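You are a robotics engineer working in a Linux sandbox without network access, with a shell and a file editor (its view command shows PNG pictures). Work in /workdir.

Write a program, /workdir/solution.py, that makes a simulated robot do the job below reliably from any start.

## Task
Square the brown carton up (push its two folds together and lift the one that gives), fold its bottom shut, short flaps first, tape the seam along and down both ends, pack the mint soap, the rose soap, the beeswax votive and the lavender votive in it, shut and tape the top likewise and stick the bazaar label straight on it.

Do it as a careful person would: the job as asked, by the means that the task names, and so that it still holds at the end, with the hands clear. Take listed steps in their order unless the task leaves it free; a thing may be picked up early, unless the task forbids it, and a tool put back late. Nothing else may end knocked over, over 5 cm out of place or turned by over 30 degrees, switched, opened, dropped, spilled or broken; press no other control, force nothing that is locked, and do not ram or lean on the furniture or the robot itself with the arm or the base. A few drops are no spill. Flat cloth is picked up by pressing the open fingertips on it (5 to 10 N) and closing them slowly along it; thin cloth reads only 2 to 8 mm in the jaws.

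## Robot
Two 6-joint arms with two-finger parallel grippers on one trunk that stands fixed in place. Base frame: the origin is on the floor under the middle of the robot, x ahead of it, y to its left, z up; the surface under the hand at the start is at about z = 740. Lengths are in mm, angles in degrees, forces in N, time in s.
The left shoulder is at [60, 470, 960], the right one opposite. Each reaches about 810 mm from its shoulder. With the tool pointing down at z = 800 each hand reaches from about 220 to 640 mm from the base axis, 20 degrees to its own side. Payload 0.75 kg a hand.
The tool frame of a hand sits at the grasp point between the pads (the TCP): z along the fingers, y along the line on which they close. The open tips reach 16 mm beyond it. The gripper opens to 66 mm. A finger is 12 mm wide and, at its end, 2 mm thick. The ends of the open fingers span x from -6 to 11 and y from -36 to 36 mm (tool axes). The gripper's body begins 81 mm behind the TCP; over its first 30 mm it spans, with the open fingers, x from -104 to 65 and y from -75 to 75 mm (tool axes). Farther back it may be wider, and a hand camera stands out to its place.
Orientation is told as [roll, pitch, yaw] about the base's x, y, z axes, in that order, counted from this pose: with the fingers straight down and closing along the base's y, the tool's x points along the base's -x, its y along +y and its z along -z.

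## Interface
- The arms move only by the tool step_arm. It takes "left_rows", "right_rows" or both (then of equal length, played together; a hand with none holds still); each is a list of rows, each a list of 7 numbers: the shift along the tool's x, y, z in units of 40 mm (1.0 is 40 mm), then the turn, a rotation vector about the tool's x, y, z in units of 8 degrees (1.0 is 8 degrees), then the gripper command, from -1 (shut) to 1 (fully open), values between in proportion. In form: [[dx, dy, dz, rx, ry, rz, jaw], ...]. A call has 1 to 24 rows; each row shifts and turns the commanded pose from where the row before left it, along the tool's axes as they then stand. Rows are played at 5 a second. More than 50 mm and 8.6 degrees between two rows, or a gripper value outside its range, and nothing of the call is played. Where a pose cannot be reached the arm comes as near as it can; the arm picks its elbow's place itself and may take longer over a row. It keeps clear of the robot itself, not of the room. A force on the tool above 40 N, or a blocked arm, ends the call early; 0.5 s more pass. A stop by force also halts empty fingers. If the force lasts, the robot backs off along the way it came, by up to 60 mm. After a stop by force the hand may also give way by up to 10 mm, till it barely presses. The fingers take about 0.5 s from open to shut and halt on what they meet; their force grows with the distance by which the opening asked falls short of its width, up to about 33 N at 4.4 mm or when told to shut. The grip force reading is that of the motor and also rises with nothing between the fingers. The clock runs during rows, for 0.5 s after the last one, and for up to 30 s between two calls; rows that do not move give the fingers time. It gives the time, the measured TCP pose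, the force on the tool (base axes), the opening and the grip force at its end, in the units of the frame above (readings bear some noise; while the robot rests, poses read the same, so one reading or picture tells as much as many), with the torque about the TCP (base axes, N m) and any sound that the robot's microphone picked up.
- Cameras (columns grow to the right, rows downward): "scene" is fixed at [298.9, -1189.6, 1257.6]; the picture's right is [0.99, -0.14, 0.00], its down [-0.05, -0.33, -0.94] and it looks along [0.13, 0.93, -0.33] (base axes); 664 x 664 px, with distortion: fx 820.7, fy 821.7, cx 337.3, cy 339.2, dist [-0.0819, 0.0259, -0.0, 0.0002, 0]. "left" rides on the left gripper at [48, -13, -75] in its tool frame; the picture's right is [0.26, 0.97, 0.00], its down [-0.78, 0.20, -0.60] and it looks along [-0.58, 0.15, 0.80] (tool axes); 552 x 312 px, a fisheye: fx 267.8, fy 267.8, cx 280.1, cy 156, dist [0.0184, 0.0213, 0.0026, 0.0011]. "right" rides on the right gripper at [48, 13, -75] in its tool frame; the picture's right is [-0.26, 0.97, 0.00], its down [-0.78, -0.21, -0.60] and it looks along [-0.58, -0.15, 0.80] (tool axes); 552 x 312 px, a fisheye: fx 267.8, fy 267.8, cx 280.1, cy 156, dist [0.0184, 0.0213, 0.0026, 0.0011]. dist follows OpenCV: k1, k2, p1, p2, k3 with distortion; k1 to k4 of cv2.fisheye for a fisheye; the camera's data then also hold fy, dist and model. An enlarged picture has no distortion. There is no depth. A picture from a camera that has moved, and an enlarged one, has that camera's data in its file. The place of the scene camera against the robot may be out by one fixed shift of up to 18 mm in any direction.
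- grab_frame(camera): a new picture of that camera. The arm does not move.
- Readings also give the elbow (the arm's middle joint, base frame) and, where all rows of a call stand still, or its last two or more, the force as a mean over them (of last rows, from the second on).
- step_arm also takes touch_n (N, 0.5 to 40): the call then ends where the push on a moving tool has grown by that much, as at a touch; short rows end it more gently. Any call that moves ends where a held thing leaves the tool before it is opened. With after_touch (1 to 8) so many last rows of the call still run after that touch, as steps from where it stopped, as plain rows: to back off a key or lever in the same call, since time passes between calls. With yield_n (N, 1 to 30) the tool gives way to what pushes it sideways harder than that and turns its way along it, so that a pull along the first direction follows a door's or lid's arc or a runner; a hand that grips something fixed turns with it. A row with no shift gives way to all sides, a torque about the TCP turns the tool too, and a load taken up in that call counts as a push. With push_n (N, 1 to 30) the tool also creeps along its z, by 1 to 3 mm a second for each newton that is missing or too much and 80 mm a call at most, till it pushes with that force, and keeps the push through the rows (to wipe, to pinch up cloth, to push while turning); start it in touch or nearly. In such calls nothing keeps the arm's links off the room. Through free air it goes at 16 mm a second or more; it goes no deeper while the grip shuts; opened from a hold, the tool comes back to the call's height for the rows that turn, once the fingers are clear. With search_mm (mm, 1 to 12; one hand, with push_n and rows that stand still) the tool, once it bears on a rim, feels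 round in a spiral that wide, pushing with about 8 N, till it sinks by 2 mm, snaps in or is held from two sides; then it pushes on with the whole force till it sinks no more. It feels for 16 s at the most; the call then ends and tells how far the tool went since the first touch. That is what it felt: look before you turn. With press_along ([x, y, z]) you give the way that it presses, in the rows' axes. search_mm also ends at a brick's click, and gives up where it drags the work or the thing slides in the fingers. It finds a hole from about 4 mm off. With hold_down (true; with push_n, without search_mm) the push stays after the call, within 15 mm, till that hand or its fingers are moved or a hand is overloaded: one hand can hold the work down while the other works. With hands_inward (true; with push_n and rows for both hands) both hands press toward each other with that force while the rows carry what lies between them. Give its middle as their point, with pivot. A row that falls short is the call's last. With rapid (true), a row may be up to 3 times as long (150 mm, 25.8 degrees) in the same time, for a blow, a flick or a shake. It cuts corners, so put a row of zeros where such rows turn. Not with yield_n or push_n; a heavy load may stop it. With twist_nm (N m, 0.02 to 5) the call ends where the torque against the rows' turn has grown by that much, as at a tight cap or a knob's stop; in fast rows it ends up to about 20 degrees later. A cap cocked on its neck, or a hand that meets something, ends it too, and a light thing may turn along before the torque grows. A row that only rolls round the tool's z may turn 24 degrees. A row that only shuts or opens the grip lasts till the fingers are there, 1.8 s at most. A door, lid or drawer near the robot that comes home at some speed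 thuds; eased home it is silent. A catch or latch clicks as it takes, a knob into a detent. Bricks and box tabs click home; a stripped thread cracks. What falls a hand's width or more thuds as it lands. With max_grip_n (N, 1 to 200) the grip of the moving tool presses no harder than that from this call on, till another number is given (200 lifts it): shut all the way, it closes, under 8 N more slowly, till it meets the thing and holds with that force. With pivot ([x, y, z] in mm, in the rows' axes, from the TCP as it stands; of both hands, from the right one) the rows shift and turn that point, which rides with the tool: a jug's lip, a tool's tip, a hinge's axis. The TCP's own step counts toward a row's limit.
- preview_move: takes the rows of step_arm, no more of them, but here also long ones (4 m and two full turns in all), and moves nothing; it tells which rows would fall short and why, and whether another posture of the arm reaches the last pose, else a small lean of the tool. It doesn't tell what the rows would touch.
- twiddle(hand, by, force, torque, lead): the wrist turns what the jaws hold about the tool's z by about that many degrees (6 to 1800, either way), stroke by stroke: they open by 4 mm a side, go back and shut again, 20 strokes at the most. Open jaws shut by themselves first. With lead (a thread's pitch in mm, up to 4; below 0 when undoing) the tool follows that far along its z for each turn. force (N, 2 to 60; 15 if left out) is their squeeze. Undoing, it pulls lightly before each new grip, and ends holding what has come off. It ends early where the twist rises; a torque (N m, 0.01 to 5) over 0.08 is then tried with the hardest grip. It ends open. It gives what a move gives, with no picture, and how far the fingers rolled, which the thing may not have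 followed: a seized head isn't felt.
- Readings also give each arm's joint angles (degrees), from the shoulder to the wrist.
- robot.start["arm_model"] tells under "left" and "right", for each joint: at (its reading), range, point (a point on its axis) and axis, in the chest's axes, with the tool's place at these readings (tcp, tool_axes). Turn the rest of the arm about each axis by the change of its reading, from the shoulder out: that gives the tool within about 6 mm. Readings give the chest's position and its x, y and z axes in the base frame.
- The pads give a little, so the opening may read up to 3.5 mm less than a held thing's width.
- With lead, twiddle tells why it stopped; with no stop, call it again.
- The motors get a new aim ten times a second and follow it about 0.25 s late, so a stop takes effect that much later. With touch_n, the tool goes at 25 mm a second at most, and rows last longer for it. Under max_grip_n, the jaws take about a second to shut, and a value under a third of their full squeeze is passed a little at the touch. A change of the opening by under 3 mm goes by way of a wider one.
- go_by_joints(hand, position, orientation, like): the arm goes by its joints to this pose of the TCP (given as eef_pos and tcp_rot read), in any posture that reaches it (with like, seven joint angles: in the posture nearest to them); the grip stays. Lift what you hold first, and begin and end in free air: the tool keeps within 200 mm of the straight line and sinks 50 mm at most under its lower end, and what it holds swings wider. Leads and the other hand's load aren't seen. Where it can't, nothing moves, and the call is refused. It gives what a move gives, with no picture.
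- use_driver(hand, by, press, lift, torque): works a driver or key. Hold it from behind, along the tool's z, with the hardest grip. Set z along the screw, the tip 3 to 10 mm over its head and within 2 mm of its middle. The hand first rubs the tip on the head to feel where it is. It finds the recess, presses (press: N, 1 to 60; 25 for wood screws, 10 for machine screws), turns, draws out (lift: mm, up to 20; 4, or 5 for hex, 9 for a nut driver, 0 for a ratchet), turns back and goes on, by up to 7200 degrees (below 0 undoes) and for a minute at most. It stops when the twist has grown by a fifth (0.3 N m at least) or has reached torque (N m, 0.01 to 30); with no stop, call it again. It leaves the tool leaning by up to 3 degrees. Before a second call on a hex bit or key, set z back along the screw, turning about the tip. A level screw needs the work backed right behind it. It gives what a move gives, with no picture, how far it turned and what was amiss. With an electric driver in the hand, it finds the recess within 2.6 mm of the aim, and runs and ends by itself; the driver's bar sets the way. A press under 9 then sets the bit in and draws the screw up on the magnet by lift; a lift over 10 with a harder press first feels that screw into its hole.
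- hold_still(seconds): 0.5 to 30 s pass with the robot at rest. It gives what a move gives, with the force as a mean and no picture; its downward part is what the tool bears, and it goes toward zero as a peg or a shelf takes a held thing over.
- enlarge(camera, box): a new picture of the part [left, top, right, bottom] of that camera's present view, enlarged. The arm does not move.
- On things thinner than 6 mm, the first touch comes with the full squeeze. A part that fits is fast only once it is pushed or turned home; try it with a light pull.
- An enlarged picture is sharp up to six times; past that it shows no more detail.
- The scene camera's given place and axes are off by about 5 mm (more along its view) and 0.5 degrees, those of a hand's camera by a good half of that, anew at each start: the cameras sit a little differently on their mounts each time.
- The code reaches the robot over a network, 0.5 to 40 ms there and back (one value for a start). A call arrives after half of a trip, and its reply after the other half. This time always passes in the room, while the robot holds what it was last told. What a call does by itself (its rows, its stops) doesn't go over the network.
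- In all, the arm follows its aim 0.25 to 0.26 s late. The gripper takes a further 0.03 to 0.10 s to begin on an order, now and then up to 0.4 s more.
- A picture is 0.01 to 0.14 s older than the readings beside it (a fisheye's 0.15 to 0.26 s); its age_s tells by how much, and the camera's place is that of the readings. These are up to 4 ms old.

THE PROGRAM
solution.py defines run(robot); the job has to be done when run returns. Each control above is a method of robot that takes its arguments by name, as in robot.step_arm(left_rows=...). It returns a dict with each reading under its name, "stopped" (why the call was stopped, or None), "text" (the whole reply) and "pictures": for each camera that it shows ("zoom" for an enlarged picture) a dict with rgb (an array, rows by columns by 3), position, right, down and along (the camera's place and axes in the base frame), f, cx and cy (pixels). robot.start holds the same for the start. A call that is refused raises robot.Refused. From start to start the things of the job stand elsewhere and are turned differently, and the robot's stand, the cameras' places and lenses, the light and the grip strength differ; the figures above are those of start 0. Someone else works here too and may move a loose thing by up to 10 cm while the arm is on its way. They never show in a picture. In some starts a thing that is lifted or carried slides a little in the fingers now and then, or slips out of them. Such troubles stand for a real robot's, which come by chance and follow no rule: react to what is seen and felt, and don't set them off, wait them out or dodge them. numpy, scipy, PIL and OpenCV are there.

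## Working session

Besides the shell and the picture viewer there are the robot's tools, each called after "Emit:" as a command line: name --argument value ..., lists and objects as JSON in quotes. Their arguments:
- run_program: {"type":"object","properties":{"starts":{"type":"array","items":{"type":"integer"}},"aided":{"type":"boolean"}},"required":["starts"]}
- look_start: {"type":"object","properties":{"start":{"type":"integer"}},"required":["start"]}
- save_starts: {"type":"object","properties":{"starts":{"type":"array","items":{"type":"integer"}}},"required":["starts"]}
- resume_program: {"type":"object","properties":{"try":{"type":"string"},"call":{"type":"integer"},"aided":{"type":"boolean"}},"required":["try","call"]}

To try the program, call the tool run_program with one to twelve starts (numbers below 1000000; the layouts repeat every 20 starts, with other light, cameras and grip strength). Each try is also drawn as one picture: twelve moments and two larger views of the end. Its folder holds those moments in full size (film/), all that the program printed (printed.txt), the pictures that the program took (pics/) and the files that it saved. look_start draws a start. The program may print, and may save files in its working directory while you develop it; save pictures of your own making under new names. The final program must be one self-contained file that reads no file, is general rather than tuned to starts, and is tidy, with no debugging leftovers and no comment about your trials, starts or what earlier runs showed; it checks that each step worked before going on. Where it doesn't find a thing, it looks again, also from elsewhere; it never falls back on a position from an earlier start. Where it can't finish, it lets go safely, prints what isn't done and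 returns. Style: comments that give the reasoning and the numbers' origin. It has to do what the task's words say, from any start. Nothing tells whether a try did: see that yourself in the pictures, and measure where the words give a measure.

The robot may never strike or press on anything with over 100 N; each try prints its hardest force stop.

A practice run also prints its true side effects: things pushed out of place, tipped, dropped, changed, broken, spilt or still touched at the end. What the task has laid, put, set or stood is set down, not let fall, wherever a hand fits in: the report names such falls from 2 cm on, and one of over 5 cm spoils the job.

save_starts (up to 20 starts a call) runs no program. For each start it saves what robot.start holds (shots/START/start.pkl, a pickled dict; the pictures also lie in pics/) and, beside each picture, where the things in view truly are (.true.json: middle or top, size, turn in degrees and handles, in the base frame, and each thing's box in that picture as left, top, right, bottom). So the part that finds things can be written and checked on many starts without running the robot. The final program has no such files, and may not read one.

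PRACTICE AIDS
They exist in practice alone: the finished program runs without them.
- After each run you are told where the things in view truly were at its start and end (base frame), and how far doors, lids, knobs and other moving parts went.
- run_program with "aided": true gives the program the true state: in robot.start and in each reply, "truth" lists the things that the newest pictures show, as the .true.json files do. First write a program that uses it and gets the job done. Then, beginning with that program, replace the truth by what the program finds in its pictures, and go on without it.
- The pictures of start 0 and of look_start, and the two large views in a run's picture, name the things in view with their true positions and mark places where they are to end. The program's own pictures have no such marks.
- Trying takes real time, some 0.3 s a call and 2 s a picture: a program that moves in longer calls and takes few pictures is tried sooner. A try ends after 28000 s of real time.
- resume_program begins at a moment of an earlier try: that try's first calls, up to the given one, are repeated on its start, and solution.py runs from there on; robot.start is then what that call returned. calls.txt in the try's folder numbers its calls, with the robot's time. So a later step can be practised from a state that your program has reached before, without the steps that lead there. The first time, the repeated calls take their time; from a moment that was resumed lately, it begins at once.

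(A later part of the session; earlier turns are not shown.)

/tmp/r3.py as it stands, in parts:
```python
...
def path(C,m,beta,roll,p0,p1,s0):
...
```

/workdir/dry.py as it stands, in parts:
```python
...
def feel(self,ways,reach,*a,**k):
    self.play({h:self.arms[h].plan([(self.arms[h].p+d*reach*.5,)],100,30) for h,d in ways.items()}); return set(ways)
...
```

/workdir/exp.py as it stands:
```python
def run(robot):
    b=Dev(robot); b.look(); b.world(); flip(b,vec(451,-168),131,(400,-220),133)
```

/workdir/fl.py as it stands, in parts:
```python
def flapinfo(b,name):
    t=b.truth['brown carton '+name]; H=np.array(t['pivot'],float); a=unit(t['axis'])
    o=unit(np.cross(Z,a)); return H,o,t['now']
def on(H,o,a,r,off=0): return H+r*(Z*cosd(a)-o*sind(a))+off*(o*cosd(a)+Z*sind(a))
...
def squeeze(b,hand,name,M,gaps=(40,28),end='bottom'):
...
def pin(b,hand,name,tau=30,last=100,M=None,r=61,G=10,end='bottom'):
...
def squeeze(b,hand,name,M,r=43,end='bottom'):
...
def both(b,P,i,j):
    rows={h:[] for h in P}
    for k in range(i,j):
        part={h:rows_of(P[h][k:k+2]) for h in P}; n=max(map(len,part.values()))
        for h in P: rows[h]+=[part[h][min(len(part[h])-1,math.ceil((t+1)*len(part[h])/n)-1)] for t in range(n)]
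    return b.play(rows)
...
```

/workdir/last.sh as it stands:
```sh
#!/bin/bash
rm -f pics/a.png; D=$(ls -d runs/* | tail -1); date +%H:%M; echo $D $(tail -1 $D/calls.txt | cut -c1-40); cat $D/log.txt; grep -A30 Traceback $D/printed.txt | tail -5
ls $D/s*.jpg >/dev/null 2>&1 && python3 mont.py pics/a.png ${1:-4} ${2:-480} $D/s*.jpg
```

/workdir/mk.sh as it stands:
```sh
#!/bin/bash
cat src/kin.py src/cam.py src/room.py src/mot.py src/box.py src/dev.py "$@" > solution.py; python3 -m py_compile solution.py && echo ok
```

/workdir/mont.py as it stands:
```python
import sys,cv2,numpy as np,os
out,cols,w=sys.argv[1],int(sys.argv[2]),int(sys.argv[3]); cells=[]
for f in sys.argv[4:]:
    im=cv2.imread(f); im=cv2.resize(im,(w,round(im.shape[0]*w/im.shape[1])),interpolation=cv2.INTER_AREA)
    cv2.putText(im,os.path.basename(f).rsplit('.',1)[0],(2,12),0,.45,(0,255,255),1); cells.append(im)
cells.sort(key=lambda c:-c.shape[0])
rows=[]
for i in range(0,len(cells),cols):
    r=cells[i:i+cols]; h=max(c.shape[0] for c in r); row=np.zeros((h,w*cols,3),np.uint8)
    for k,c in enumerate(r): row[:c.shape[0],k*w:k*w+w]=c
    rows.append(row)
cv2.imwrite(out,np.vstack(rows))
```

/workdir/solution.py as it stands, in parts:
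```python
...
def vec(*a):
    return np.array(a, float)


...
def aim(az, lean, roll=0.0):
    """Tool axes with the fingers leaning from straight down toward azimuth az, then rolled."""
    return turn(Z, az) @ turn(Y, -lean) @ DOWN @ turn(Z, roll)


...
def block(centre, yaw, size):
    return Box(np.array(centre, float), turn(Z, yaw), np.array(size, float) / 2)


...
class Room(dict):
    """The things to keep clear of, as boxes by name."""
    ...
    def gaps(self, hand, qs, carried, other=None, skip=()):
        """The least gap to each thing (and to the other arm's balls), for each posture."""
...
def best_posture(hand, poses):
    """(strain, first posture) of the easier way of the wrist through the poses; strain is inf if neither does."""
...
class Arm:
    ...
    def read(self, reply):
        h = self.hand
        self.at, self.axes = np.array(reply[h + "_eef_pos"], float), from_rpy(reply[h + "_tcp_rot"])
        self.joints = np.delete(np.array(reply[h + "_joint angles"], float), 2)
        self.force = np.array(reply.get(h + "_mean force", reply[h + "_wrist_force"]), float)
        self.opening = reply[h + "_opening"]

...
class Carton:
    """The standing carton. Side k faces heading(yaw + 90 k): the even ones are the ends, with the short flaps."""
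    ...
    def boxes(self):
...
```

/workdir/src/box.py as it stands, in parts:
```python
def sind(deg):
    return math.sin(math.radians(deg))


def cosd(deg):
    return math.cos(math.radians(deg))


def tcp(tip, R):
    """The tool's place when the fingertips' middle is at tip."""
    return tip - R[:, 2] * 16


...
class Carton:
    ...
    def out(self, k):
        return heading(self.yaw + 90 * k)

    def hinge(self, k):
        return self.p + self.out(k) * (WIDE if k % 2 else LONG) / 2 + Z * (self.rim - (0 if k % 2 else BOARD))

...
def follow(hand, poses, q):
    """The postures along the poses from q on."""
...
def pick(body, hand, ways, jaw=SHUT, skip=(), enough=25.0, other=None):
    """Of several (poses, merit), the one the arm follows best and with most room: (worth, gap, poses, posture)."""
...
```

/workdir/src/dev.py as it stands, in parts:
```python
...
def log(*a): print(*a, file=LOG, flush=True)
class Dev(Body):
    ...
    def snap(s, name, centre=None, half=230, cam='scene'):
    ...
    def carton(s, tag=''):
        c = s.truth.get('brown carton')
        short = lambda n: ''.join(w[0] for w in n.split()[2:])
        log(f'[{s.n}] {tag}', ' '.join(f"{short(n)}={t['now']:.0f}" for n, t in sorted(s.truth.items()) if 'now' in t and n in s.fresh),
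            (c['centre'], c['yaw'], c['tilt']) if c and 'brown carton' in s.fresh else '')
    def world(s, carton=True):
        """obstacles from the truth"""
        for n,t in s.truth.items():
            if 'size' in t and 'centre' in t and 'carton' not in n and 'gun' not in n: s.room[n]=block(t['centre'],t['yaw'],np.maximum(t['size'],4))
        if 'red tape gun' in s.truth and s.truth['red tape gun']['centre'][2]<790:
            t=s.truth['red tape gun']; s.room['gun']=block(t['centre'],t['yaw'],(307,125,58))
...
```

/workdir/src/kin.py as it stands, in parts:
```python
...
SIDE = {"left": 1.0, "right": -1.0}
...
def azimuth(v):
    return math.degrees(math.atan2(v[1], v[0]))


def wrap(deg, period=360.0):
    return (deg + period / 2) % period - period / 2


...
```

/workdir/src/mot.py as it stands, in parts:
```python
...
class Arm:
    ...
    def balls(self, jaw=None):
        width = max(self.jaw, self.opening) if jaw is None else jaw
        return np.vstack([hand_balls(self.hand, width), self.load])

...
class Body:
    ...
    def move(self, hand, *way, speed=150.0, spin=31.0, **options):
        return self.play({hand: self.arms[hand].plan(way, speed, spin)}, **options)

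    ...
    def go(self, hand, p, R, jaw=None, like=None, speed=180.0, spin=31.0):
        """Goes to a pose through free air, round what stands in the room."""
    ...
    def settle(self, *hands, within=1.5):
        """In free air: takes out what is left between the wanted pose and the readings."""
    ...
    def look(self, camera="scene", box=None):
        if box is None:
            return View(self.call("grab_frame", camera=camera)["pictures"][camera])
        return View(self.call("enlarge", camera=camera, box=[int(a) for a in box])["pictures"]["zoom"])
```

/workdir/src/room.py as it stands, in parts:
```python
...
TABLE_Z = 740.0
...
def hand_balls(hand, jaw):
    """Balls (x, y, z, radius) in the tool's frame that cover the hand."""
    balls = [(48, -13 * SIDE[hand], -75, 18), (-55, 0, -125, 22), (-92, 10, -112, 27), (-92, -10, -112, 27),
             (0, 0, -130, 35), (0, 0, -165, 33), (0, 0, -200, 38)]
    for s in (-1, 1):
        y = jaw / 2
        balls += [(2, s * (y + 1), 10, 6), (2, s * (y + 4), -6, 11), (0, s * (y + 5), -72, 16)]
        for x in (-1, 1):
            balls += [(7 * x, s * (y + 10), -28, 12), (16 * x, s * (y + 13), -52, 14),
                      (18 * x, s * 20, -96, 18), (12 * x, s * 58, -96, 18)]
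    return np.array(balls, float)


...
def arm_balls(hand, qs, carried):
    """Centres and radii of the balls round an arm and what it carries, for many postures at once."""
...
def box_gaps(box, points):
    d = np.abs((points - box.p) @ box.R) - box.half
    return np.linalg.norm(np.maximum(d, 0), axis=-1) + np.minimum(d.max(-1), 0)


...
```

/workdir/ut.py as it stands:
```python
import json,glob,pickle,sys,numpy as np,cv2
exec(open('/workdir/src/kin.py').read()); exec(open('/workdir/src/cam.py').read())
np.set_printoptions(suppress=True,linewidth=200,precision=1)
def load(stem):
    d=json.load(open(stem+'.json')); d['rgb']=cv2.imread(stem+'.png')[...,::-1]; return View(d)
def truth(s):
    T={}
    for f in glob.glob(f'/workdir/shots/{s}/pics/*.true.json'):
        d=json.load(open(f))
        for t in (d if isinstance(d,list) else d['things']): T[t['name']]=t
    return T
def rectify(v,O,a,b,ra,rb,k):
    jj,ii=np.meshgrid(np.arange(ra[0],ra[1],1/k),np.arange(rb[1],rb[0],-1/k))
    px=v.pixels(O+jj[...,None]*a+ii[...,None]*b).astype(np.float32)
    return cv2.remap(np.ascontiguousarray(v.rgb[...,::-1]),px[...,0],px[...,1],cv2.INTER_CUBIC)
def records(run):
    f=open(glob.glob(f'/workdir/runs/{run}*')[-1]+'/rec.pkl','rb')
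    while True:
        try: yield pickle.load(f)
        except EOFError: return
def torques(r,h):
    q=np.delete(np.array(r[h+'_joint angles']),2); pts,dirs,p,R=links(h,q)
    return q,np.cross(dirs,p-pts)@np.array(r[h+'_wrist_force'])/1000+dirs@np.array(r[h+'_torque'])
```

View /workdir/pics/a.png

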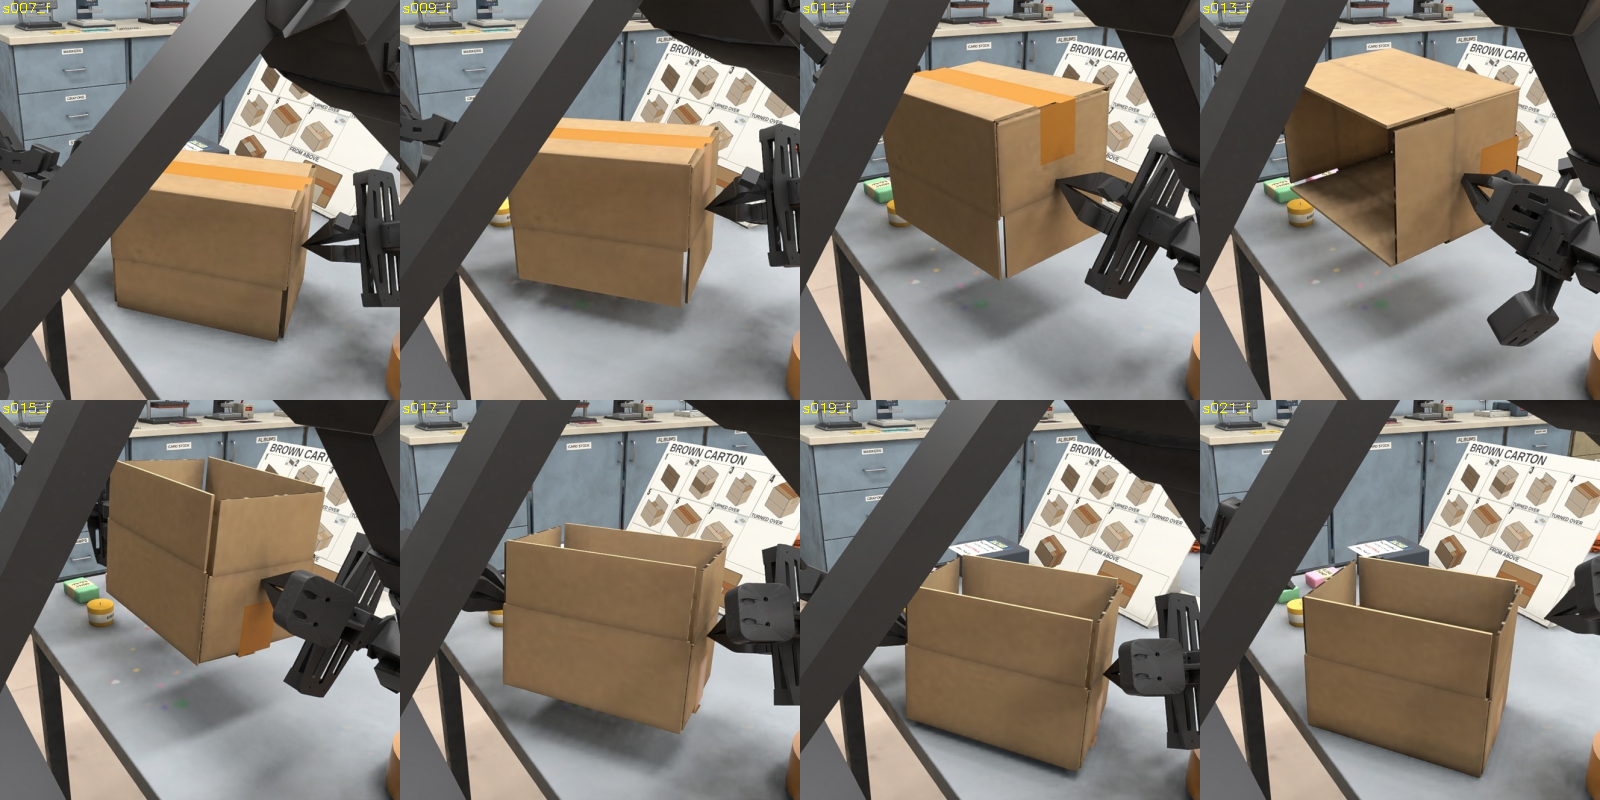

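```bash
cd /workdir && python3 - <<'E'
s=open('src/room.py').read()
s=s.replace("(-55, 0, -125, 22), (-92, 10, -112, 27), (-92, -10, -112, 27),","(-55, 0, -128, 20), (-92, 9, -114, 21), (-92, -9, -114, 21),")
open('src/room.py','w').write(s)
E
./mk.sh gunx.py sq.py fl.py tp.py fp.py exp.py; cat > /tmp/r5.py <<'E'
import runpy
G=runpy.run_path('/workdir/solution.py'); globals().update(G)
for flare in (0,-20,-30,-40):
  c=Carton((0,0),90,843); c.folds=[0,flare,0,flare]; B=c.boxes()
  print('flare',flare)
  for s,u in ((0,38),(30,25),(30,35),(30,45),(38,35),(38,45),(30,10),(45,0),(60,0)):
    best=[]
    for yaw in range(0,100,10):
      for lean in range(0,50,5):
       for ro in (0,180):
        R=aim(yaw,lean,ro); H=hand_balls('right',54); g=1e9
        for dz in (0,25,50,75):
            P=vec(u,s,771+dz)+H[:,:3]@R.T
            g=min(g,min((box_gaps(b,P)-H[:,3]).min() for b in B.values()))
        best.append((round(g),yaw,lean,ro))
    best.sort(reverse=True); print('  ',(s,u),best[:3])
E
cd /tmp/dry && python3 /tmp/r5.py
```

```text
ok
flare 0
   (0, 38) [(-3, 0, 15, 0), (-5, 50, 30, 0), (-5, 10, 15, 0)]
   (30, 25) [(0, 60, 30, 0), (-1, 50, 25, 0), (-2, 50, 30, 0)]
   (30, 35) [(2, 50, 35, 0), (-2, 50, 30, 0), (-4, 40, 30, 0)]
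   (30, 45) [(-4, 40, 35, 0), (-6, 50, 40, 0), (-6, 0, 0, 180)]
   (38, 35) [(2, 50, 35, 0), (-2, 60, 40, 0), (-2, 50, 30, 0)]
   (38, 45) [(-4, 40, 35, 0), (-6, 50, 40, 0), (-6, 0, 0, 180)]
   (30, 10) [(-1, 60, 15, 0), (-1, 60, 10, 180), (-1, 50, 15, 0)]
   (45, 0) [(0, 60, 0, 180), (-1, 90, 25, 180), (-1, 90, 25, 0)]
   (60, 0) [(-1, 90, 25, 180), (-1, 90, 20, 180), (-1, 90, 15, 180)]
flare -20
   (0, 38) [(13, 20, 30, 0), (11, 10, 30, 0), (11, 0, 30, 0)]
   (30, 25) [(9, 40, 20, 0), (7, 30, 25, 0), (6, 30, 20, 0)]
   (30, 35) [(10, 30, 30, 0), (10, 20, 30, 0), (8, 30, 25, 0)]
   (30, 45) [(10, 10, 30, 0), (8, 20, 30, 0), (5, 20, 35, 0)]
   (38, 35) [(10, 30, 30, 0), (10, 20, 30, 0), (8, 30, 25, 0)]
   (38, 45) [(8, 20, 30, 0), (5, 20, 35, 0), (3, 30, 35, 0)]
   (30, 10) [(7, 60, 10, 180), (5, 40, 15, 0), (4, 70, 15, 180)]
   (45, 0) [(8, 60, 0, 180), (5, 90, 10, 180), (4, 90, 15, 180)]
   (60, 0) [(4, 90, 15, 180), (2, 90, 20, 180), (0, 80, 10, 180)]
flare -30
   (0, 38) [(16, 0, 25, 0), (15, 10, 25, 0), (13, 20, 30, 0)]
   (30, 25) [(11, 30, 20, 0), (9, 40, 20, 0), (8, 20, 20, 0)]
   (30, 35) [(13, 20, 25, 0), (10, 30, 30, 0), (10, 20, 30, 0)]
   (30, 45) [(12, 10, 35, 0), (11, 10, 30, 0), (9, 10, 25, 0)]
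   (38, 35) [(10, 30, 30, 0), (10, 20, 30, 0), (10, 20, 25, 0)]
   (38, 45) [(8, 20, 30, 0), (7, 20, 35, 0), (6, 20, 25, 0)]
   (30, 10) [(9, 60, 10, 180), (7, 50, 5, 180), (7, 40, 10, 0)]
   (45, 0) [(8, 60, 0, 180), (7, 90, 10, 180), (6, 80, 5, 180)]
   (60, 0) [(4, 90, 15, 180), (2, 90, 20, 180), (2, 70, 10, 180)]
flare -40
   (0, 38) [(16, 0, 25, 0), (15, 10, 25, 0), (14, 0, 20, 0)]
   (30, 25) [(12, 20, 15, 0), (11, 30, 20, 0), (11, 30, 15, 0)]
   (30, 35) [(13, 20, 25, 0), (12, 20, 20, 0), (10, 30, 30, 0)]
   (30, 45) [(12, 10, 35, 0), (11, 10, 30, 0), (10, 10, 25, 0)]
   (38, 35) [(10, 30, 30, 0), (10, 20, 30, 0), (10, 20, 25, 0)]
   (38, 45) [(8, 20, 30, 0), (7, 20, 35, 0), (6, 20, 40, 0)]
   (30, 10) [(9, 60, 10, 180), (8, 50, 5, 180), (7, 70, 10, 180)]
   (45, 0) [(8, 60, 0, 180), (7, 90, 10, 180), (7, 70, 5, 180)]
   (60, 0) [(4, 90, 15, 180), (3, 70, 10, 180), (3, 60, 10, 180)]
```

```bash
cd /workdir && cat > pk.py <<'E'
def upright(b):
    b.look(); b.world(); T=b.truth
    f,k=(flapinfo(b,f'{n} top flap') for n in('front','back')); C=(f[0]+k[0])/2; m=wrap(azimuth(f[1])+90-135,180)+135
    c=Carton(C,m,C[2])
    for n in ('front','back','left','right'):
        H,o,a=flapinfo(b,n+' top flap'); c.folds[round(wrap(azimuth(o)-m)/90)%4]=a
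    for n in [n for n in b.room if 'carton' in n]: del b.room[n]
    b.room.update(c.boxes()); log('carton',c.p,round(m),c.rim,c.folds); return c
def spread(b,top=-54,r=55):
    c=upright(b); e=c.out(0); P={}; O=np.zeros(3); best=None
    for s in (70,55,40):
        plan={}
        for hand,k in (('left',3),('right',1)):
            o=c.out(k); H=c.hinge(k)+e*s
            f=lambda a:(o*cosd(a)+Z*sind(a))*11*(-.425*a+6*min(1,-a/10))/r
            T=[(H+Z*110-o*22,O),(H+Z*r-o*22,O),(H+Z*r-o*6,O)]+[(on(H,o,a,r,-4),f(a)) for a in np.linspace(0,top,5)[1:]]
            T+=[(T[4][0],O),(T[4][0]+Z*70-o*10,O)]
            ways={}
            for az in range(0,360,15):
                for le in (10,25,40,50):
                    for ro in (0,90,-90,180):
                        R=aim(az,le,ro)
                        if R[:,2]@o>-.12: ways[az,le,ro]=[(tcp(t,R),R,p) for t,p in T]
            other=None if hand=='left' else plan['other']
            w=pick(b,hand,[([x[:2] for x in W],0) for W in ways.values()],skip=(f'carton flap {k}',),enough=15,other=other)
            key=next(k_ for k_,W in ways.items() if W[0][0] is w[2][0][0]); log(s,hand,key,np.array(w[:2]),w[3]); plan[hand]=(w[0],ways[key],w[3])
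            if hand=='left': pts,rad=arm_balls('left',follow('left',w[2][1:2],w[3]),b.left.balls(0)); plan['other']=(pts[0],rad)
        if best is None or plan['left'][0]+plan['right'][0]>best['left'][0]+best['right'][0]: best=plan
    P={h:best[h][1] for h in SIDE}
    for h in SIDE: b.go(h,*P[h][0][:2],jaw=0,like=best[h][2])
    b.settle(*SIDE)
    for i,j in ((0,2),(2,6),(6,8)): both(b,P,i,j); b.snap('sp',c.p+Z*860,220); b.carton()
GOODS=('mint soap','rose soap','beeswax votive','lavender votive')
def grips(name,p,yaw,leans):
    azs=(yaw+90,yaw-90) if 'soap' in name else range(-180,180,20)
    return [(vec(p[0],p[1],TABLE_Z+(24 if 'soap' in name else 30)),aim(az,le,0),az,le) for az in azs for le in leans]
def fetch(b,hand,name,leans,like=None):
    b.look(); b.world(); t=b.truth[name]; b.room.pop(name); arm=b.arms[hand]
    G=grips(name,t['centre'],t['yaw'],leans); ways=[([(p+Z*70,R),(p,R)],-abs(le-28)/3) for p,R,az,le in G]
    w=pick(b,hand,ways,jaw=66,skip=('table',),other=b.other(hand))
    if w[2] is None or w[1]<0: b.world(); return None
    g=next(g for g,W in zip(G,ways) if W[0] is w[2]); log(name,hand,g[2:],np.array(w[:2]))
    b.go(hand,*w[2][0],jaw=66,like=w[3]); b.settle(hand); b.snap('p',cam=hand); b.move(hand,w[2][1],speed=80)
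    b.move(hand,(None,None,0),(None,),(None,),max_grip_n=20); b.move(hand,w[2][0],speed=100); log('opening',arm.opening)
    arm.load=np.array([[*(g[1].T@vec(0,0,-10)),32]]); return g
def lay(b,hand,W,q,width):
    arm=b.arms[hand]; b.go(hand,*W[0],like=q); b.settle(hand); b.snap('l',cam=hand); b.move(hand,(W[1][0]+Z*10,),speed=70); b.feel({hand:-Z},24,step=3,lag=2)
    b.move(hand,(None,None,width+9),(None,),(None,)); arm.load=np.zeros((0,4)); b.move(hand,W[0],speed=80)
def pack(b):
    slots={'mint soap':(-36,30,12),'rose soap':(36,30,12),'beeswax votive':(-30,-43,25),'lavender votive':(30,-43,25)}
    b.go('left',vec(300,250,1000),aim(-40,30,0)); b.go('right',vec(300,-420,1000),aim(20,30,0))
    for name,(s,u,yaw) in slots.items():
        c=upright(b); g=fetch(b,'right',name,(25,30))
        if g is None:
            g=fetch(b,'left',name,(15,25,35,45)); ways=[]
            for x in (360,390,420):
                for y in (-20,10,40):
                    for az in ((-120,-100,60,80) if 'soap' in name else (-60,)):
                        p=vec(x,y,g[0][2]); R=aim(az,g[3],0); R2=aim(az%180,28,0)
                        m2=pick(b,'right',[([(p+Z*70,R2),(p,R2)],0)],jaw=66,skip=('table',))[0]
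                        ways.append(([(p+Z*70,R),(p,R)],m2))
            w=pick(b,'left',ways,jaw=60,skip=('table',)); log('relay',w[2][1][0],np.array(w[:2])); lay(b,'left',w[2],w[3],48)
            b.go('left',vec(300,250,1000),aim(-40,30,0)); g=fetch(b,'right',name,(25,30))
        c=upright(b); p=c.p+c.out(0)*s+c.out(3)*u+Z*(g[0][2]+5); ways=[]
        for dy in (-10,0,10):
            R=aim(c.yaw-90*np.sign(u)+(yaw+dy)*np.sign(s*u),g[3],0); ways.append(([(p+Z*175,R),(p,R)],-abs(dy)/5))
        b.right.load=b.right.load*vec(1,1,1,0); w=pick(b,'right',ways,jaw=56,skip=('table',)); log('slot',np.array(w[:2]),w[3]); b.right.load[:,3]=32
        lay(b,'right',w[2],w[3],48); b.snap('in',cam='right'); t=b.truth[name]; d=np.array(t['centre'])-c.p; log(name,'at',d@c.out(0),d@c.out(3),d[2],t['tilt'])
E
cat > exp.py <<'E'
def run(robot):
    b=Dev(robot); spread(b); pack(b); upright(b)
E
./mk.sh gunx.py sq.py fl.py tp.py fp.py pk.py exp.py && python3 -c "
from ut import *
print([ (n,t.get('size'),t.get('yaw')) for n,t in truth(13).items() if 'soap' in n])"; time python3 dry.py 13 058 21; cat /tmp/dry/log.txt | head -20
```

```text
ok
[('mint soap', [46.0, 70.0, 26.0], -174.0), ('rose soap', [46.0, 70.0, 26.0], -86.0)]
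carton [ 418.  -207.5    0. ] 125 843.0 [-0.0, 0.5, 0.0, 0.7]
70 left (300, 40, 0) [1.4 1.4] [58.1 44.6 47.9  1.6 47.5 -2.6]
70 right (90, 10, 90) [15.  19.6] [ 42.6   5.  102.    8.   66.3  39.8]
55 left (300, 40, 0) [-1.6 10.6] [58.  50.  37.9  1.6 52.2 -2.5]
55 right (90, 10, 90) [15.  19.6] [ 40.3   4.7 102.4   8.3  66.6  37.4]
40 left (300, 50, 90) [-0.2  4.6] [ 57.9  46.3  49.9   2.9  33.9 -93.8]
40 right (90, 10, 0) [15.  19.8] [ 38.    4.5 102.7   8.6  66.8 -55. ]
[9]  bbf=90 btf=1 bw=93 fbf=90 ftf=0 lbf=90 ltf=0 lw=87 rbf=90 rtf=-0 rw=87 ([357.0, -254.0, 792.0], 125.0, 90)
[11]  bbf=90 btf=1 bw=93 fbf=90 ftf=0 lbf=90 ltf=0 lw=87 rbf=90 rtf=-0 rw=87 ([357.0, -254.0, 792.0], 125.0, 90)
[13]  bbf=90 btf=1 bw=93 fbf=90 ftf=0 lbf=90 ltf=0 lw=87 rbf=90 rtf=-0 rw=87 ([357.0, -254.0, 792.0], 125.0, 90)
carton [ 418.  -207.5    0. ] 125 843.0 [-0.0, 0.5, 0.0, 0.7]
mint soap left (-84.0, 25) [20.2 21.2]
opening 0.0
relay [360.  40. 764.] [45.6 27.8]
[28] feel left True [362.4  40.  761.5] lag [-0.5] F [ 2.3 -9.1 -6.5]
carton [ 418.  -207.5    0. ] 125 843.0 [-0.0, 0.5, 0.0, 0.7]Traceback (most recent call last):
  File "/workdir/dry.py", line 44, in <module>
    m=Mock(); G['run'](m); print('dry ok',m.n,'calls',round(m.t),'s')
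              ~~~~~~~~^^^
  File "/workdir/solution.py", line 1071, in run
    b=Dev(robot); spread(b); pack(b); upright(b)
                             ~~~~^^^
  File "/workdir/solution.py", line 1065, in pack
    c=upright(b); p=c.p+c.out(0)*s+c.out(3)*u+Z*(g[0][2]+5); ways=[]
                                                 ~^^^
TypeError: 'NoneType' object is not subscriptable

real	0m10.378s
user	0m7.379s
sys	0m1.905s
```

Emit:
resume_program --try "058_start13" --call 230 --aided true

```text
start 13: the program crashed; ended at 471 s after 113 calls; force stops 0; side effects: none; picture: runs/059_start13/film.png
truly, at the start (base frame, mm): brown carton middle [460.0, -50.0, 742.0], turned -90.0 degrees; mint soap middle [413.0, 246.0, 753.0], turned -174.0 degrees; brown carton inside top [415.0, -50.0, 818.0], turned -90.0 degrees; rose soap middle [516.0, 263.0, 753.0], turned -86.0 degrees; beeswax votive middle [401.0, 97.0, 758.0], turned 82.0 degrees; lavender votive middle [643.0, 102.0, 758.0], turned 173.0 degrees; bazaar label middle [625.0, 220.0, 815.0], turned -90.0 degrees; brown carton front bottom flap middle [371.0, -50.0, 742.0], turned to 0.0 degrees (shut 90.0, open 0.0); brown carton left bottom flap middle [375.0, -15.0, 748.0], turned to 0.0 degrees (shut 90.0, open 0.0); brown carton back bottom flap middle [371.0, -200.0, 751.0], turned to 0.0 degrees (shut 90.0, open 0.0); brown carton left wall middle [460.0, -15.0, 748.0], turned to 2.0 degrees (shut 90.0, open 0.0); brown carton back wall middle [460.0, -200.0, 751.0], turned to 178.0 degrees (shut 90.0, open 0.0); brown carton right bottom flap middle [375.0, -235.0, 744.0], turned to -0.0 degrees (shut 90.0, open 0.0); label feeder middle [651.0, 220.0, 777.0],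 turned -90.0 degrees; brown carton right wall middle [460.0, -235.0, 744.0], turned to 2.0 degrees (shut 90.0, open 0.0); brown carton left top flap middle [545.0, -15.0, 748.0], turned to 0.0 degrees (shut 90.0, open 0.0)
truly, at the end (base frame, mm): brown carton middle [348.0, -255.0, 792.0], turned 124.0 degrees; mint soap middle [462.0, -225.0, 760.0], turned -78.0 degrees; brown carton inside top [412.0, -212.0, 748.0], turned 124.0 degrees; rose soap middle [418.0, -160.0, 760.0], turned 145.0 degrees; beeswax votive middle [387.0, -258.0, 764.0], turned -108.0 degrees; bazaar label middle [625.0, 220.0, 815.0], turned -90.0 degrees; brown carton front top flap middle [337.0, -262.0, 879.0], turned to -19.9 degrees (shut 90.0, open 0.0); brown carton left top flap middle [472.0, -302.0, 877.0], turned to 0.0 degrees (shut 90.0, open 0.0); brown carton back top flap middle [484.0, -155.0, 878.0], turned to -22.9 degrees (shut 90.0, open 0.0); brown carton right top flap middle [347.0, -116.0, 877.0], turned to -0.0 degrees (shut 90.0, open 0.0); brown carton left wall middle [472.0, -302.0, 792.0], turned to 87.4 degrees (shut 90.0, open 0.0); brown carton back wall middle [472.0, -164.0, 792.0], turned to 92.6 degrees (shut 90.0, open 0.0); brown carton front bottom flap middle [380.0, -233.0, 742.0], turned to 90.2 degrees (shut 90.0, open 0.0); brown carton left bottom flap middle [450.0, -271.0, 746.0], turned to 89.9 degrees (shut 90.0, open 0.0); brown carton right wall middle [347.0, -116.0, 792.0], turned to 87.4 degrees (shut 90.0, open 0.0); brown carton back bottom flap middle [440.0, -185.0, 742.0], turned to 90.0 degrees (shut 90.0, open 0.0)
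truly, parts that move: brown carton front bottom flap turns from 90 (shut) to 0 (open) degrees: 0 at the start, 0 to 90.3 on the way, 90.2 at the end; brown carton left bottom flap turns from 90 (shut) to 0 (open) degrees: 0 at the start, 0 to 90 on the way, 89.9 at the end; brown carton back bottom flap turns from 90 (shut) to 0 (open) degrees: 0 at the start, 0 to 90.2 on the way, 90 at the end; brown carton left wall turns from 90 (shut) to 0 (open) degrees: 2 at the start, 2 to 87.5 on the way, 87.4 at the end; brown carton back wall turns from 90 (shut) to 0 (open) degrees: 178 at the start, 92.5 to 178 on the way, 92.6 at the end; brown carton right bottom flap turns from 90 (shut) to 0 (open) degrees: -0 at the start, -0 to 92 on the way, 89.9 at the end; brown carton right wall turns from 90 (shut) to 0 (open) degrees: 2 at the start, 2 to 87.5 on the way, 87.4 at the end; brown carton left top flap turns from 90 (shut) to 0 (open) degrees: 0 at the start, 0 to 0 on the way, 0 at the end
Traceback (most recent call last):
  File "solution.py", line 1071, in run
    b=Dev(robot); spread(b); pack(b); upright(b)
                             ~~~~^^^
  File "solution.py", line 1060, in pack
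    p=vec(x,y,g[0][2]); R=aim(az,g[3],0); R2=aim(az%180,28,0)
              ~^^^
TypeError: 'NoneType' object is not subscriptable
```

```bash
cd /workdir && ./last.sh 5 380 | grep -v "^carton"
```

```text
21:07
runs/059_start13 343 471.0 s grab_frame
70 left (300, 40, 0) [1.4 1.4] [58.2 44.5 48.   1.5 47.5 -2.4]
70 right (90, 10, 90) [15.  20.3] [ 42.5   4.8 102.4   8.   66.3  39.7]
55 left (300, 40, 0) [-0.9 10.6] [58.2 49.9 38.1  1.5 52.1 -2.3]
55 right (90, 10, 90) [15.  20.3] [ 40.2   4.5 102.7   8.3  66.5  37.3]
40 left (300, 50, 90) [-0.5  4.5] [ 58.   46.2  50.1   2.8  33.8 -93.6]
40 right (90, 10, 0) [15.  19.8] [ 37.9   4.3 103.    8.6  66.8 -55.1]
[7]  bbf=90 btf=-3 bw=93 fbf=90 ftf=-6 ltf=0 rbf=90 rtf=-0 rw=87 ([354.0, -256.0, 792.0], 125.0, 90)
[9]  bbf=90 btf=-50 bw=93 fbf=90 ftf=-46 ltf=0 rbf=90 rtf=-0 rw=87 ([347.0, -260.0, 792.0], 125.0, 90)
[11]  bbf=90 btf=-23 bw=93 fbf=90 ftf=-20 ltf=0 rbf=90 rtf=-0 rw=87 ([347.0, -255.0, 792.0], 124.0, 90)
mint soap left (-84.0, 25) [20.2 21.2]
opening 46.0
relay [360.  40. 764.] [45.6 27.8]
[28] feel left True [361.6  40.6 769.7] lag [1.2 3.  4.7] F [-5.6  8.9  7.4]
mint soap right (60.0, 25) [24.  30.5]
opening 45.3
slot [-2.5 13.3] [ 36.4  10.2 103.3 -14.5  44.4  32.8]
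[49] feel right True [ 456.2 -220.2  769.8] lag [2.5 2.9 1.2 3.2 5.8] F [-7.1 -6.2 12.5]
mint soap at -42.761581389054925 33.87767933473649 760.0 0
rose soap left (4.0, 15) [20.7 32.8]
opening 46.5
relay [360.  40. 764.] [46.8 27.8]
[68] feel left True [359.4  38.2 762.9] lag [-0.6 -0.8  0.9  1.8  3.9] F [-2.7  3.6  8.4]
rose soap right (83.0, 25) [23.6 24.6]
opening 45.4
slot [-10.    8.2] [ 37.6  10.4 103.   11.2  43.3 -25. ]
[86] feel right True [ 414.6 -159.8  768.9] lag [1.9 1.4 2.  2.5 4.9] F [-7.9 -7.7 13.7]
rose soap at 36.5593293646235 34.31713036384274 760.0 0
beeswax votive right (60, 30) [21.8 59.4]
opening 44.8
slot [ 9.9 11.9] [ 35.9  29.   74.5  -6.8 105.7 166.7]
[107] feel right True [ 391.2 -257.4  770.6] lag [ 1.4  0.2 -0.6  0.2  1.1  3.6] F [-1.9 -1.7  8.8]
beeswax votive at -27.340845276780993 -46.19229567310031 764.0 7
                             ~~~~^^^
  File "solution.py", line 1060, in pack
    p=vec(x,y,g[0][2]); R=aim(az,g[3],0); R2=aim(az%180,28,0)
              ~^^^
TypeError: 'NoneType' object is not subscriptable
```

View /workdir/pics/a.png

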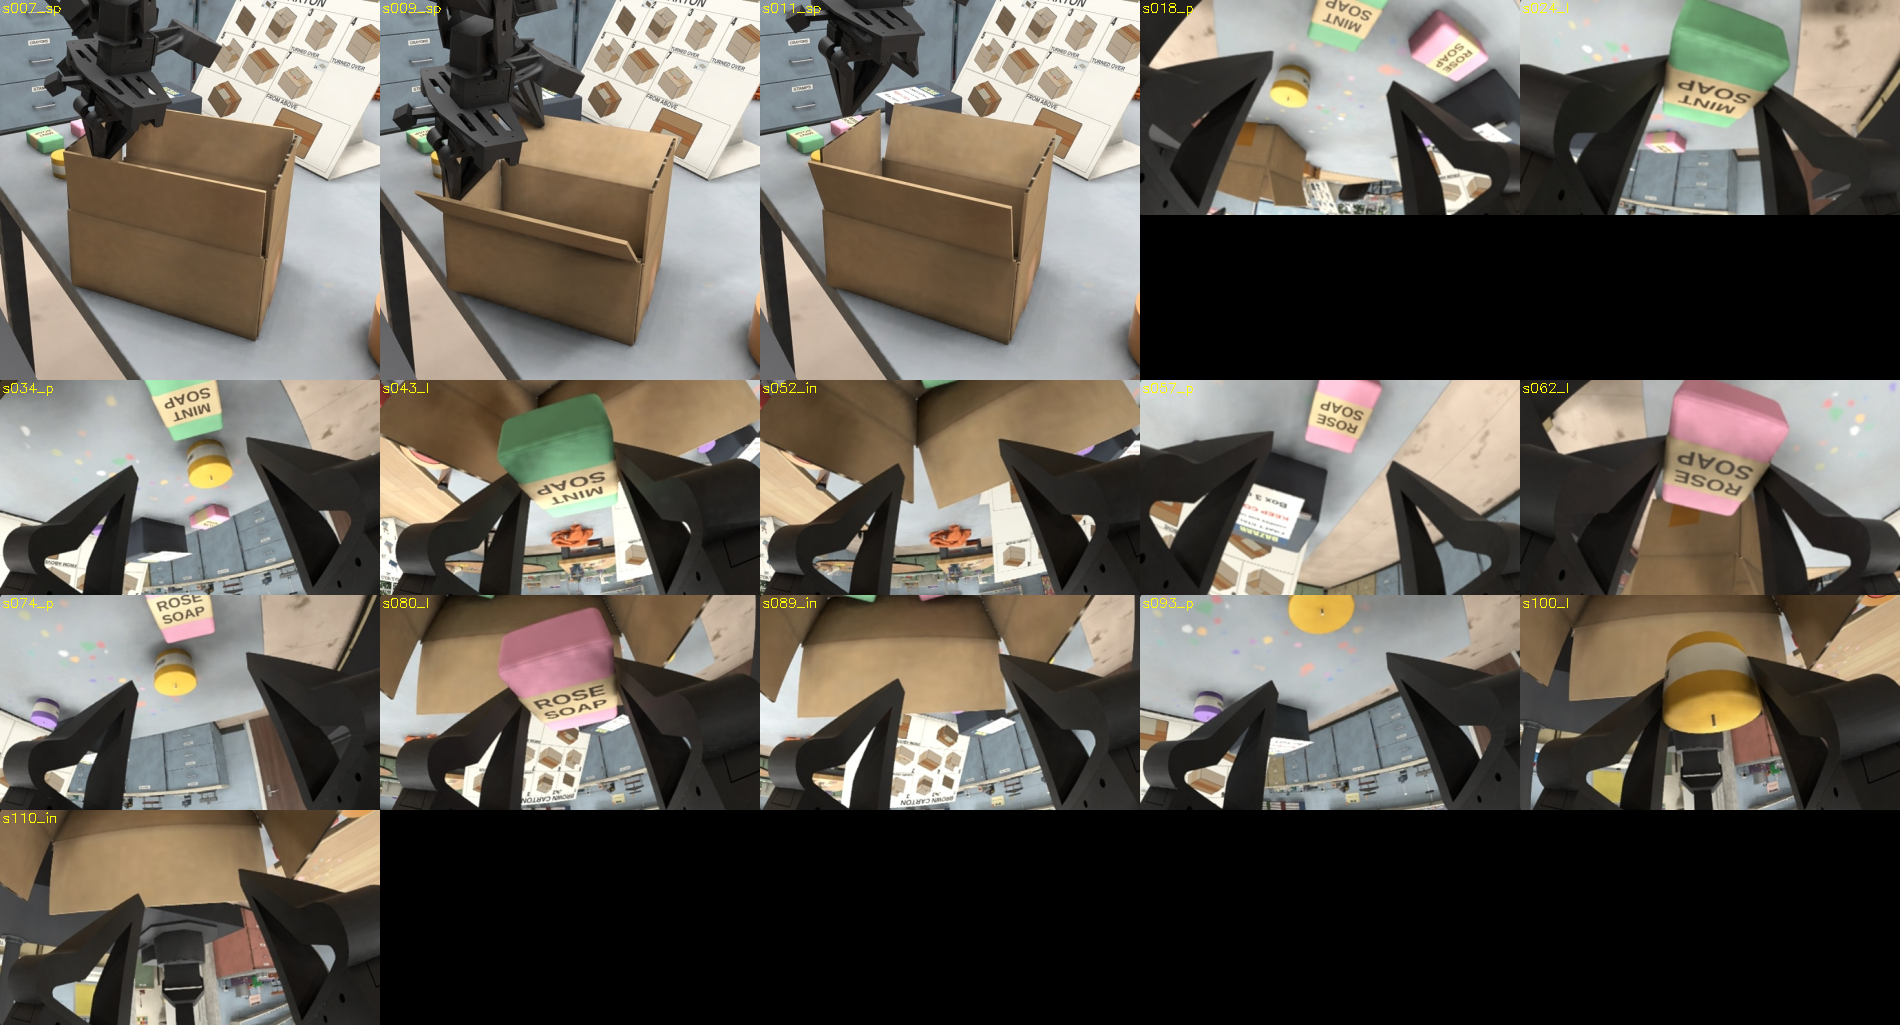

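```bash
cd /workdir && cat >> pk.py <<'E'
def pack1(b,name,s,u,yaw):
    c=upright(b); g=fetch(b,'right',name,(25,30))
    if g is None:
        for hand in SIDE:
            g=fetch(b,hand,name,(15,25,35,45,55,65))
            if g: break
        ways=[]
        for x in (360,390,420):
            for y in (-20,10,40):
                for az in ((-120,-100,60,80) if 'soap' in name else (-60,-40,60,80)):
                    p=vec(x,y,g[0][2]); R=aim(az,g[3],0); R2=aim(az%180 if 'soap' in name else 60,28,0)
                    m2=pick(b,'right',[([(p+Z*70,R2),(p,R2)],0)],jaw=66,skip=('table',))[0]
                    ways.append(([(p+Z*70,R),(p,R)],m2))
        w=pick(b,hand,ways,jaw=60,skip=('table',)); log('relay',w[2][1][0],np.array(w[:2])); lay(b,hand,w[2],w[3],48)
        b.go('left',vec(300,250,1000),aim(-40,30,0)); g=fetch(b,'right',name,(25,30))
    c=upright(b); p=c.p+c.out(0)*s+c.out(3)*u+Z*(g[0][2]+5); ways=[]
    for dy in (-10,0,10):
        R=aim(c.yaw-90*np.sign(u)+(yaw+dy)*np.sign(s*u),g[3],0); ways.append(([(p+Z*175,R),(p,R)],-abs(dy)/5))
    b.right.load=b.right.load*vec(1,1,1,0); w=pick(b,'right',ways,jaw=56,skip=('table',)); log('slot',np.array(w[:2]),w[3]); b.right.load[:,3]=32
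    lay(b,'right',w[2],w[3],48); t=b.truth[name]; d=np.array(t['centre'])-c.p; log(name,'at',d@c.out(0),d@c.out(3),d[2],t['tilt'])
E
sed -i "s/; b.snap('p',cam=hand)//; s/; b.snap('l',cam=hand)//" pk.py
cat > exp.py <<'E'
def run(robot):
    b=Dev(robot); pack1(b,'lavender votive',30,-43,25); c=upright(b); M=c.p+Z*850
    for n in GOODS: b.truth.pop(n,None); b.room.pop(n,None)
    for n in ('left top flap','right top flap'):
        pin(b,'right',n,M=M,G=7,last=85,end='top'); squeeze(b,'right',n,M,end='top')
    b.snap('top',M,200); upright(b)
E
./mk.sh gunx.py sq.py fl.py tp.py fp.py pk.py exp.py
```

```text
ok
```

Emit:
resume_program --try "059_start13" --call 343 --aided true

```text
start 13: the program crashed; ended at 471 s after 4 calls; force stops 0; side effects: none; picture: runs/060_start13/film.png
truly, at the start (base frame, mm): brown carton middle [460.0, -50.0, 742.0], turned -90.0 degrees; mint soap middle [413.0, 246.0, 753.0], turned -174.0 degrees; brown carton inside top [415.0, -50.0, 818.0], turned -90.0 degrees; rose soap middle [516.0, 263.0, 753.0], turned -86.0 degrees; beeswax votive middle [401.0, 97.0, 758.0], turned 82.0 degrees; lavender votive middle [643.0, 102.0, 758.0], turned 173.0 degrees; bazaar label middle [625.0, 220.0, 815.0], turned -90.0 degrees; brown carton front bottom flap middle [371.0, -50.0, 742.0], turned to 0.0 degrees (shut 90.0, open 0.0); brown carton left bottom flap middle [375.0, -15.0, 748.0], turned to 0.0 degrees (shut 90.0, open 0.0); brown carton back bottom flap middle [371.0, -200.0, 751.0], turned to 0.0 degrees (shut 90.0, open 0.0); brown carton left wall middle [460.0, -15.0, 748.0], turned to 2.0 degrees (shut 90.0, open 0.0); brown carton back wall middle [460.0, -200.0, 751.0], turned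 to 178.0 degrees (shut 90.0, open 0.0); brown carton right bottom flap middle [375.0, -235.0, 744.0], turned to -0.0 degrees (shut 90.0, open 0.0); label feeder middle [651.0, 220.0, 777.0], turned -90.0 degrees; brown carton right wall middle [460.0, -235.0, 744.0], turned to 2.0 degrees (shut 90.0, open 0.0); brown carton left top flap middle [545.0, -15.0, 748.0], turned to 0.0 degrees (shut 90.0, open 0.0)
truly, at the end (base frame, mm): brown carton middle [352.0, -252.0, 792.0], turned 124.0 degrees; mint soap middle [463.0, -221.0, 760.0], turned -80.0 degrees; brown carton inside top [416.0, -210.0, 748.0], turned 124.0 degrees; rose soap middle [421.0, -159.0, 760.0], turned 145.0 degrees; beeswax votive middle [387.0, -258.0, 764.0], turned -114.0 degrees; lavender votive middle [643.0, 102.0, 758.0], turned 173.0 degrees; bazaar label middle [625.0, 220.0, 815.0], turned -90.0 degrees; brown carton front top flap middle [341.0, -259.0, 879.0], turned to -19.3 degrees (shut 90.0, open 0.0); brown carton left top flap middle [476.0, -300.0, 877.0], turned to 0.0 degrees (shut 90.0, open 0.0); brown carton back top flap middle [491.0, -152.0, 877.0], turned to -28.1 degrees (shut 90.0, open 0.0); brown carton right top flap middle [351.0, -114.0, 877.0], turned to -0.0 degrees (shut 90.0, open 0.0); brown carton left wall middle [476.0, -300.0, 792.0], turned to 87.4 degrees (shut 90.0, open 0.0); brown carton back wall middle [476.0, -162.0, 792.0], turned to 92.6 degrees (shut 90.0, open 0.0); brown carton front bottom flap middle [383.0, -231.0, 742.0], turned to 90.1 degrees (shut 90.0, open 0.0); brown carton left bottom flap middle [453.0, -269.0, 745.0], turned to 89.8 degrees (shut 90.0, open 0.0); brown carton right wall middle [352.0, -114.0, 792.0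], turned to 87.4 degrees (shut 90.0, open 0.0)
truly, parts that move: brown carton front bottom flap turns from 90 (shut) to 0 (open) degrees: 0 at the start, 0 to 90.3 on the way, 90.1 at the end; brown carton left bottom flap turns from 90 (shut) to 0 (open) degrees: 0 at the start, 0 to 90 on the way, 89.8 at the end; brown carton back bottom flap turns from 90 (shut) to 0 (open) degrees: 0 at the start, 0 to 0 on the way, 0 at the end; brown carton left wall turns from 90 (shut) to 0 (open) degrees: 2 at the start, 2 to 87.4 on the way, 87.4 at the end; brown carton back wall turns from 90 (shut) to 0 (open) degrees: 178 at the start, 92.6 to 178 on the way, 92.6 at the end; brown carton right bottom flap turns from 90 (shut) to 0 (open) degrees: -0 at the start, -0 to 90 on the way, 89.8 at the end; brown carton right wall turns from 90 (shut) to 0 (open) degrees: 2 at the start, 2 to 87.4 on the way, 87.4 at the end; brown carton left top flap turns from 90 (shut) to 0 (open) degrees: 0 at the start, 0 to 0 on the way, 0 at the end
Traceback (most recent call last):
  File "solution.py", line 1091, in run
    b=Dev(robot); pack1(b,'lavender votive',30,-43,25); c=upright(b); M=c.p+Z*850
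                  ~~~~~^^^^^^^^^^^^^^^^^^^^^^^^^^^^^^^
  File "solution.py", line 1080, in pack1
    p=vec(x,y,g[0][2]); R=aim(az,g[3],0); R2=aim(az%180 if 'soap' in name else 60,28,0)
              ~^^^
TypeError: 'NoneType' object is not subscriptable
```

```bash
cd /workdir && ./last.sh 3 400 | grep -v "^carton" | cut -c1-170
```

```text
21:10
runs/060_start13 347 471.3 s grab_frame
                  ~~~~~^^^^^^^^^^^^^^^^^^^^^^^^^^^^^^^
  File "solution.py", line 1080, in pack1
    p=vec(x,y,g[0][2]); R=aim(az,g[3],0); R2=aim(az%180 if 'soap' in name else 60,28,0)
              ~^^^
TypeError: 'NoneType' object is not subscriptable
```

View /workdir/pics/a.png

```text
The path /workdir/pics/a.png does not exist. Please provide a valid path.
```

```bash
cd /workdir && cat > /tmp/r6.py <<'E'
import runpy,sys
sys.path.insert(0,'/workdir')
from ut import truth
G=runpy.run_path('/workdir/solution.py'); globals().update(G)
for s in range(20):
    T=truth(s); out=[]
    for name in GOODS:
        if name not in T: out.append('unseen'); continue
        room=Room()
        for n,t in T.items():
            if 'size' in t and 'centre' in t and 'carton' not in n and n!=name: room[n]=block(t['centre'],t['yaw'],np.maximum(t['size'],4))
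        c=Carton((400,-220),133,843); c.folds=[0,-22,0,-22]; room.update(c.boxes())
        t=T[name]; best=[]
        for hand in SIDE:
            bb=(-99,)
            for p,R,az,le in grips(name,t['centre'],t['yaw'],(0,12,25,35,45,55,65)):
              for ro in (0,180):
                R=aim(az,le,ro); W=[(p-R[:,2]*40+Z*25,R),(p,R),(p+Z*50,R)]; st,q=best_posture(hand,W)
                if q is None: continue
                g=room.gaps(hand,follow(hand,W,q),hand_balls(hand,66)); tb=g.pop('table').min(); n=min(g,key=lambda k:g[k].min()); gap=min(g[n].min(),tb+12)
                bb=max(bb,(min(gap,20)-8*st-abs(le-25)/20,gap,st,le,ro,az,n[:8]))
            best.append(bb)
        i=int(best[1][0]>best[0][0]); bb=best[i]
        out.append('%s(%3.0f,%4.0f) %s '%(name[:4],*t['centre'][:2],'LR'[i])+('g%3.0f s%.1f le%d r%d'%bb[1:5] if len(bb)>1 else 'NONE'))
    print(s,' | '.join(out),'F',T['label feeder']['centre'][:2],T['label feeder']['yaw'])
E
cd /tmp/dry && time python3 /tmp/r6.py
```

```text
0 mint(352,  87) L g 22 s0.0 le25 r180 | rose(454, 107) L g 18 s0.0 le12 r180 | bees(385, 200) L g 28 s0.0 le25 r180 | lave(567,  69) L g -2 s0.2 le25 r0 F [586.0, 194.0] -75.0
1 mint(339,  46) L g 21 s0.0 le12 r180 | rose(600,-125) L NONE | bees(461,  15) L g 21 s0.0 le25 r0 | lave(427,  91) L g 28 s0.0 le25 r180 F [597.0, 119.0] -86.0Traceback (most recent call last):
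  File "/tmp/r6.py", line 25, in <module>
    print(s,' | '.join(out),'F',T['label feeder']['centre'][:2],T['label feeder']['yaw'])
                                ~^^^^^^^^^^^^^^^^
KeyError: 'label feeder'

real	0m7.148s
user	0m6.580s
sys	0m0.161s
```

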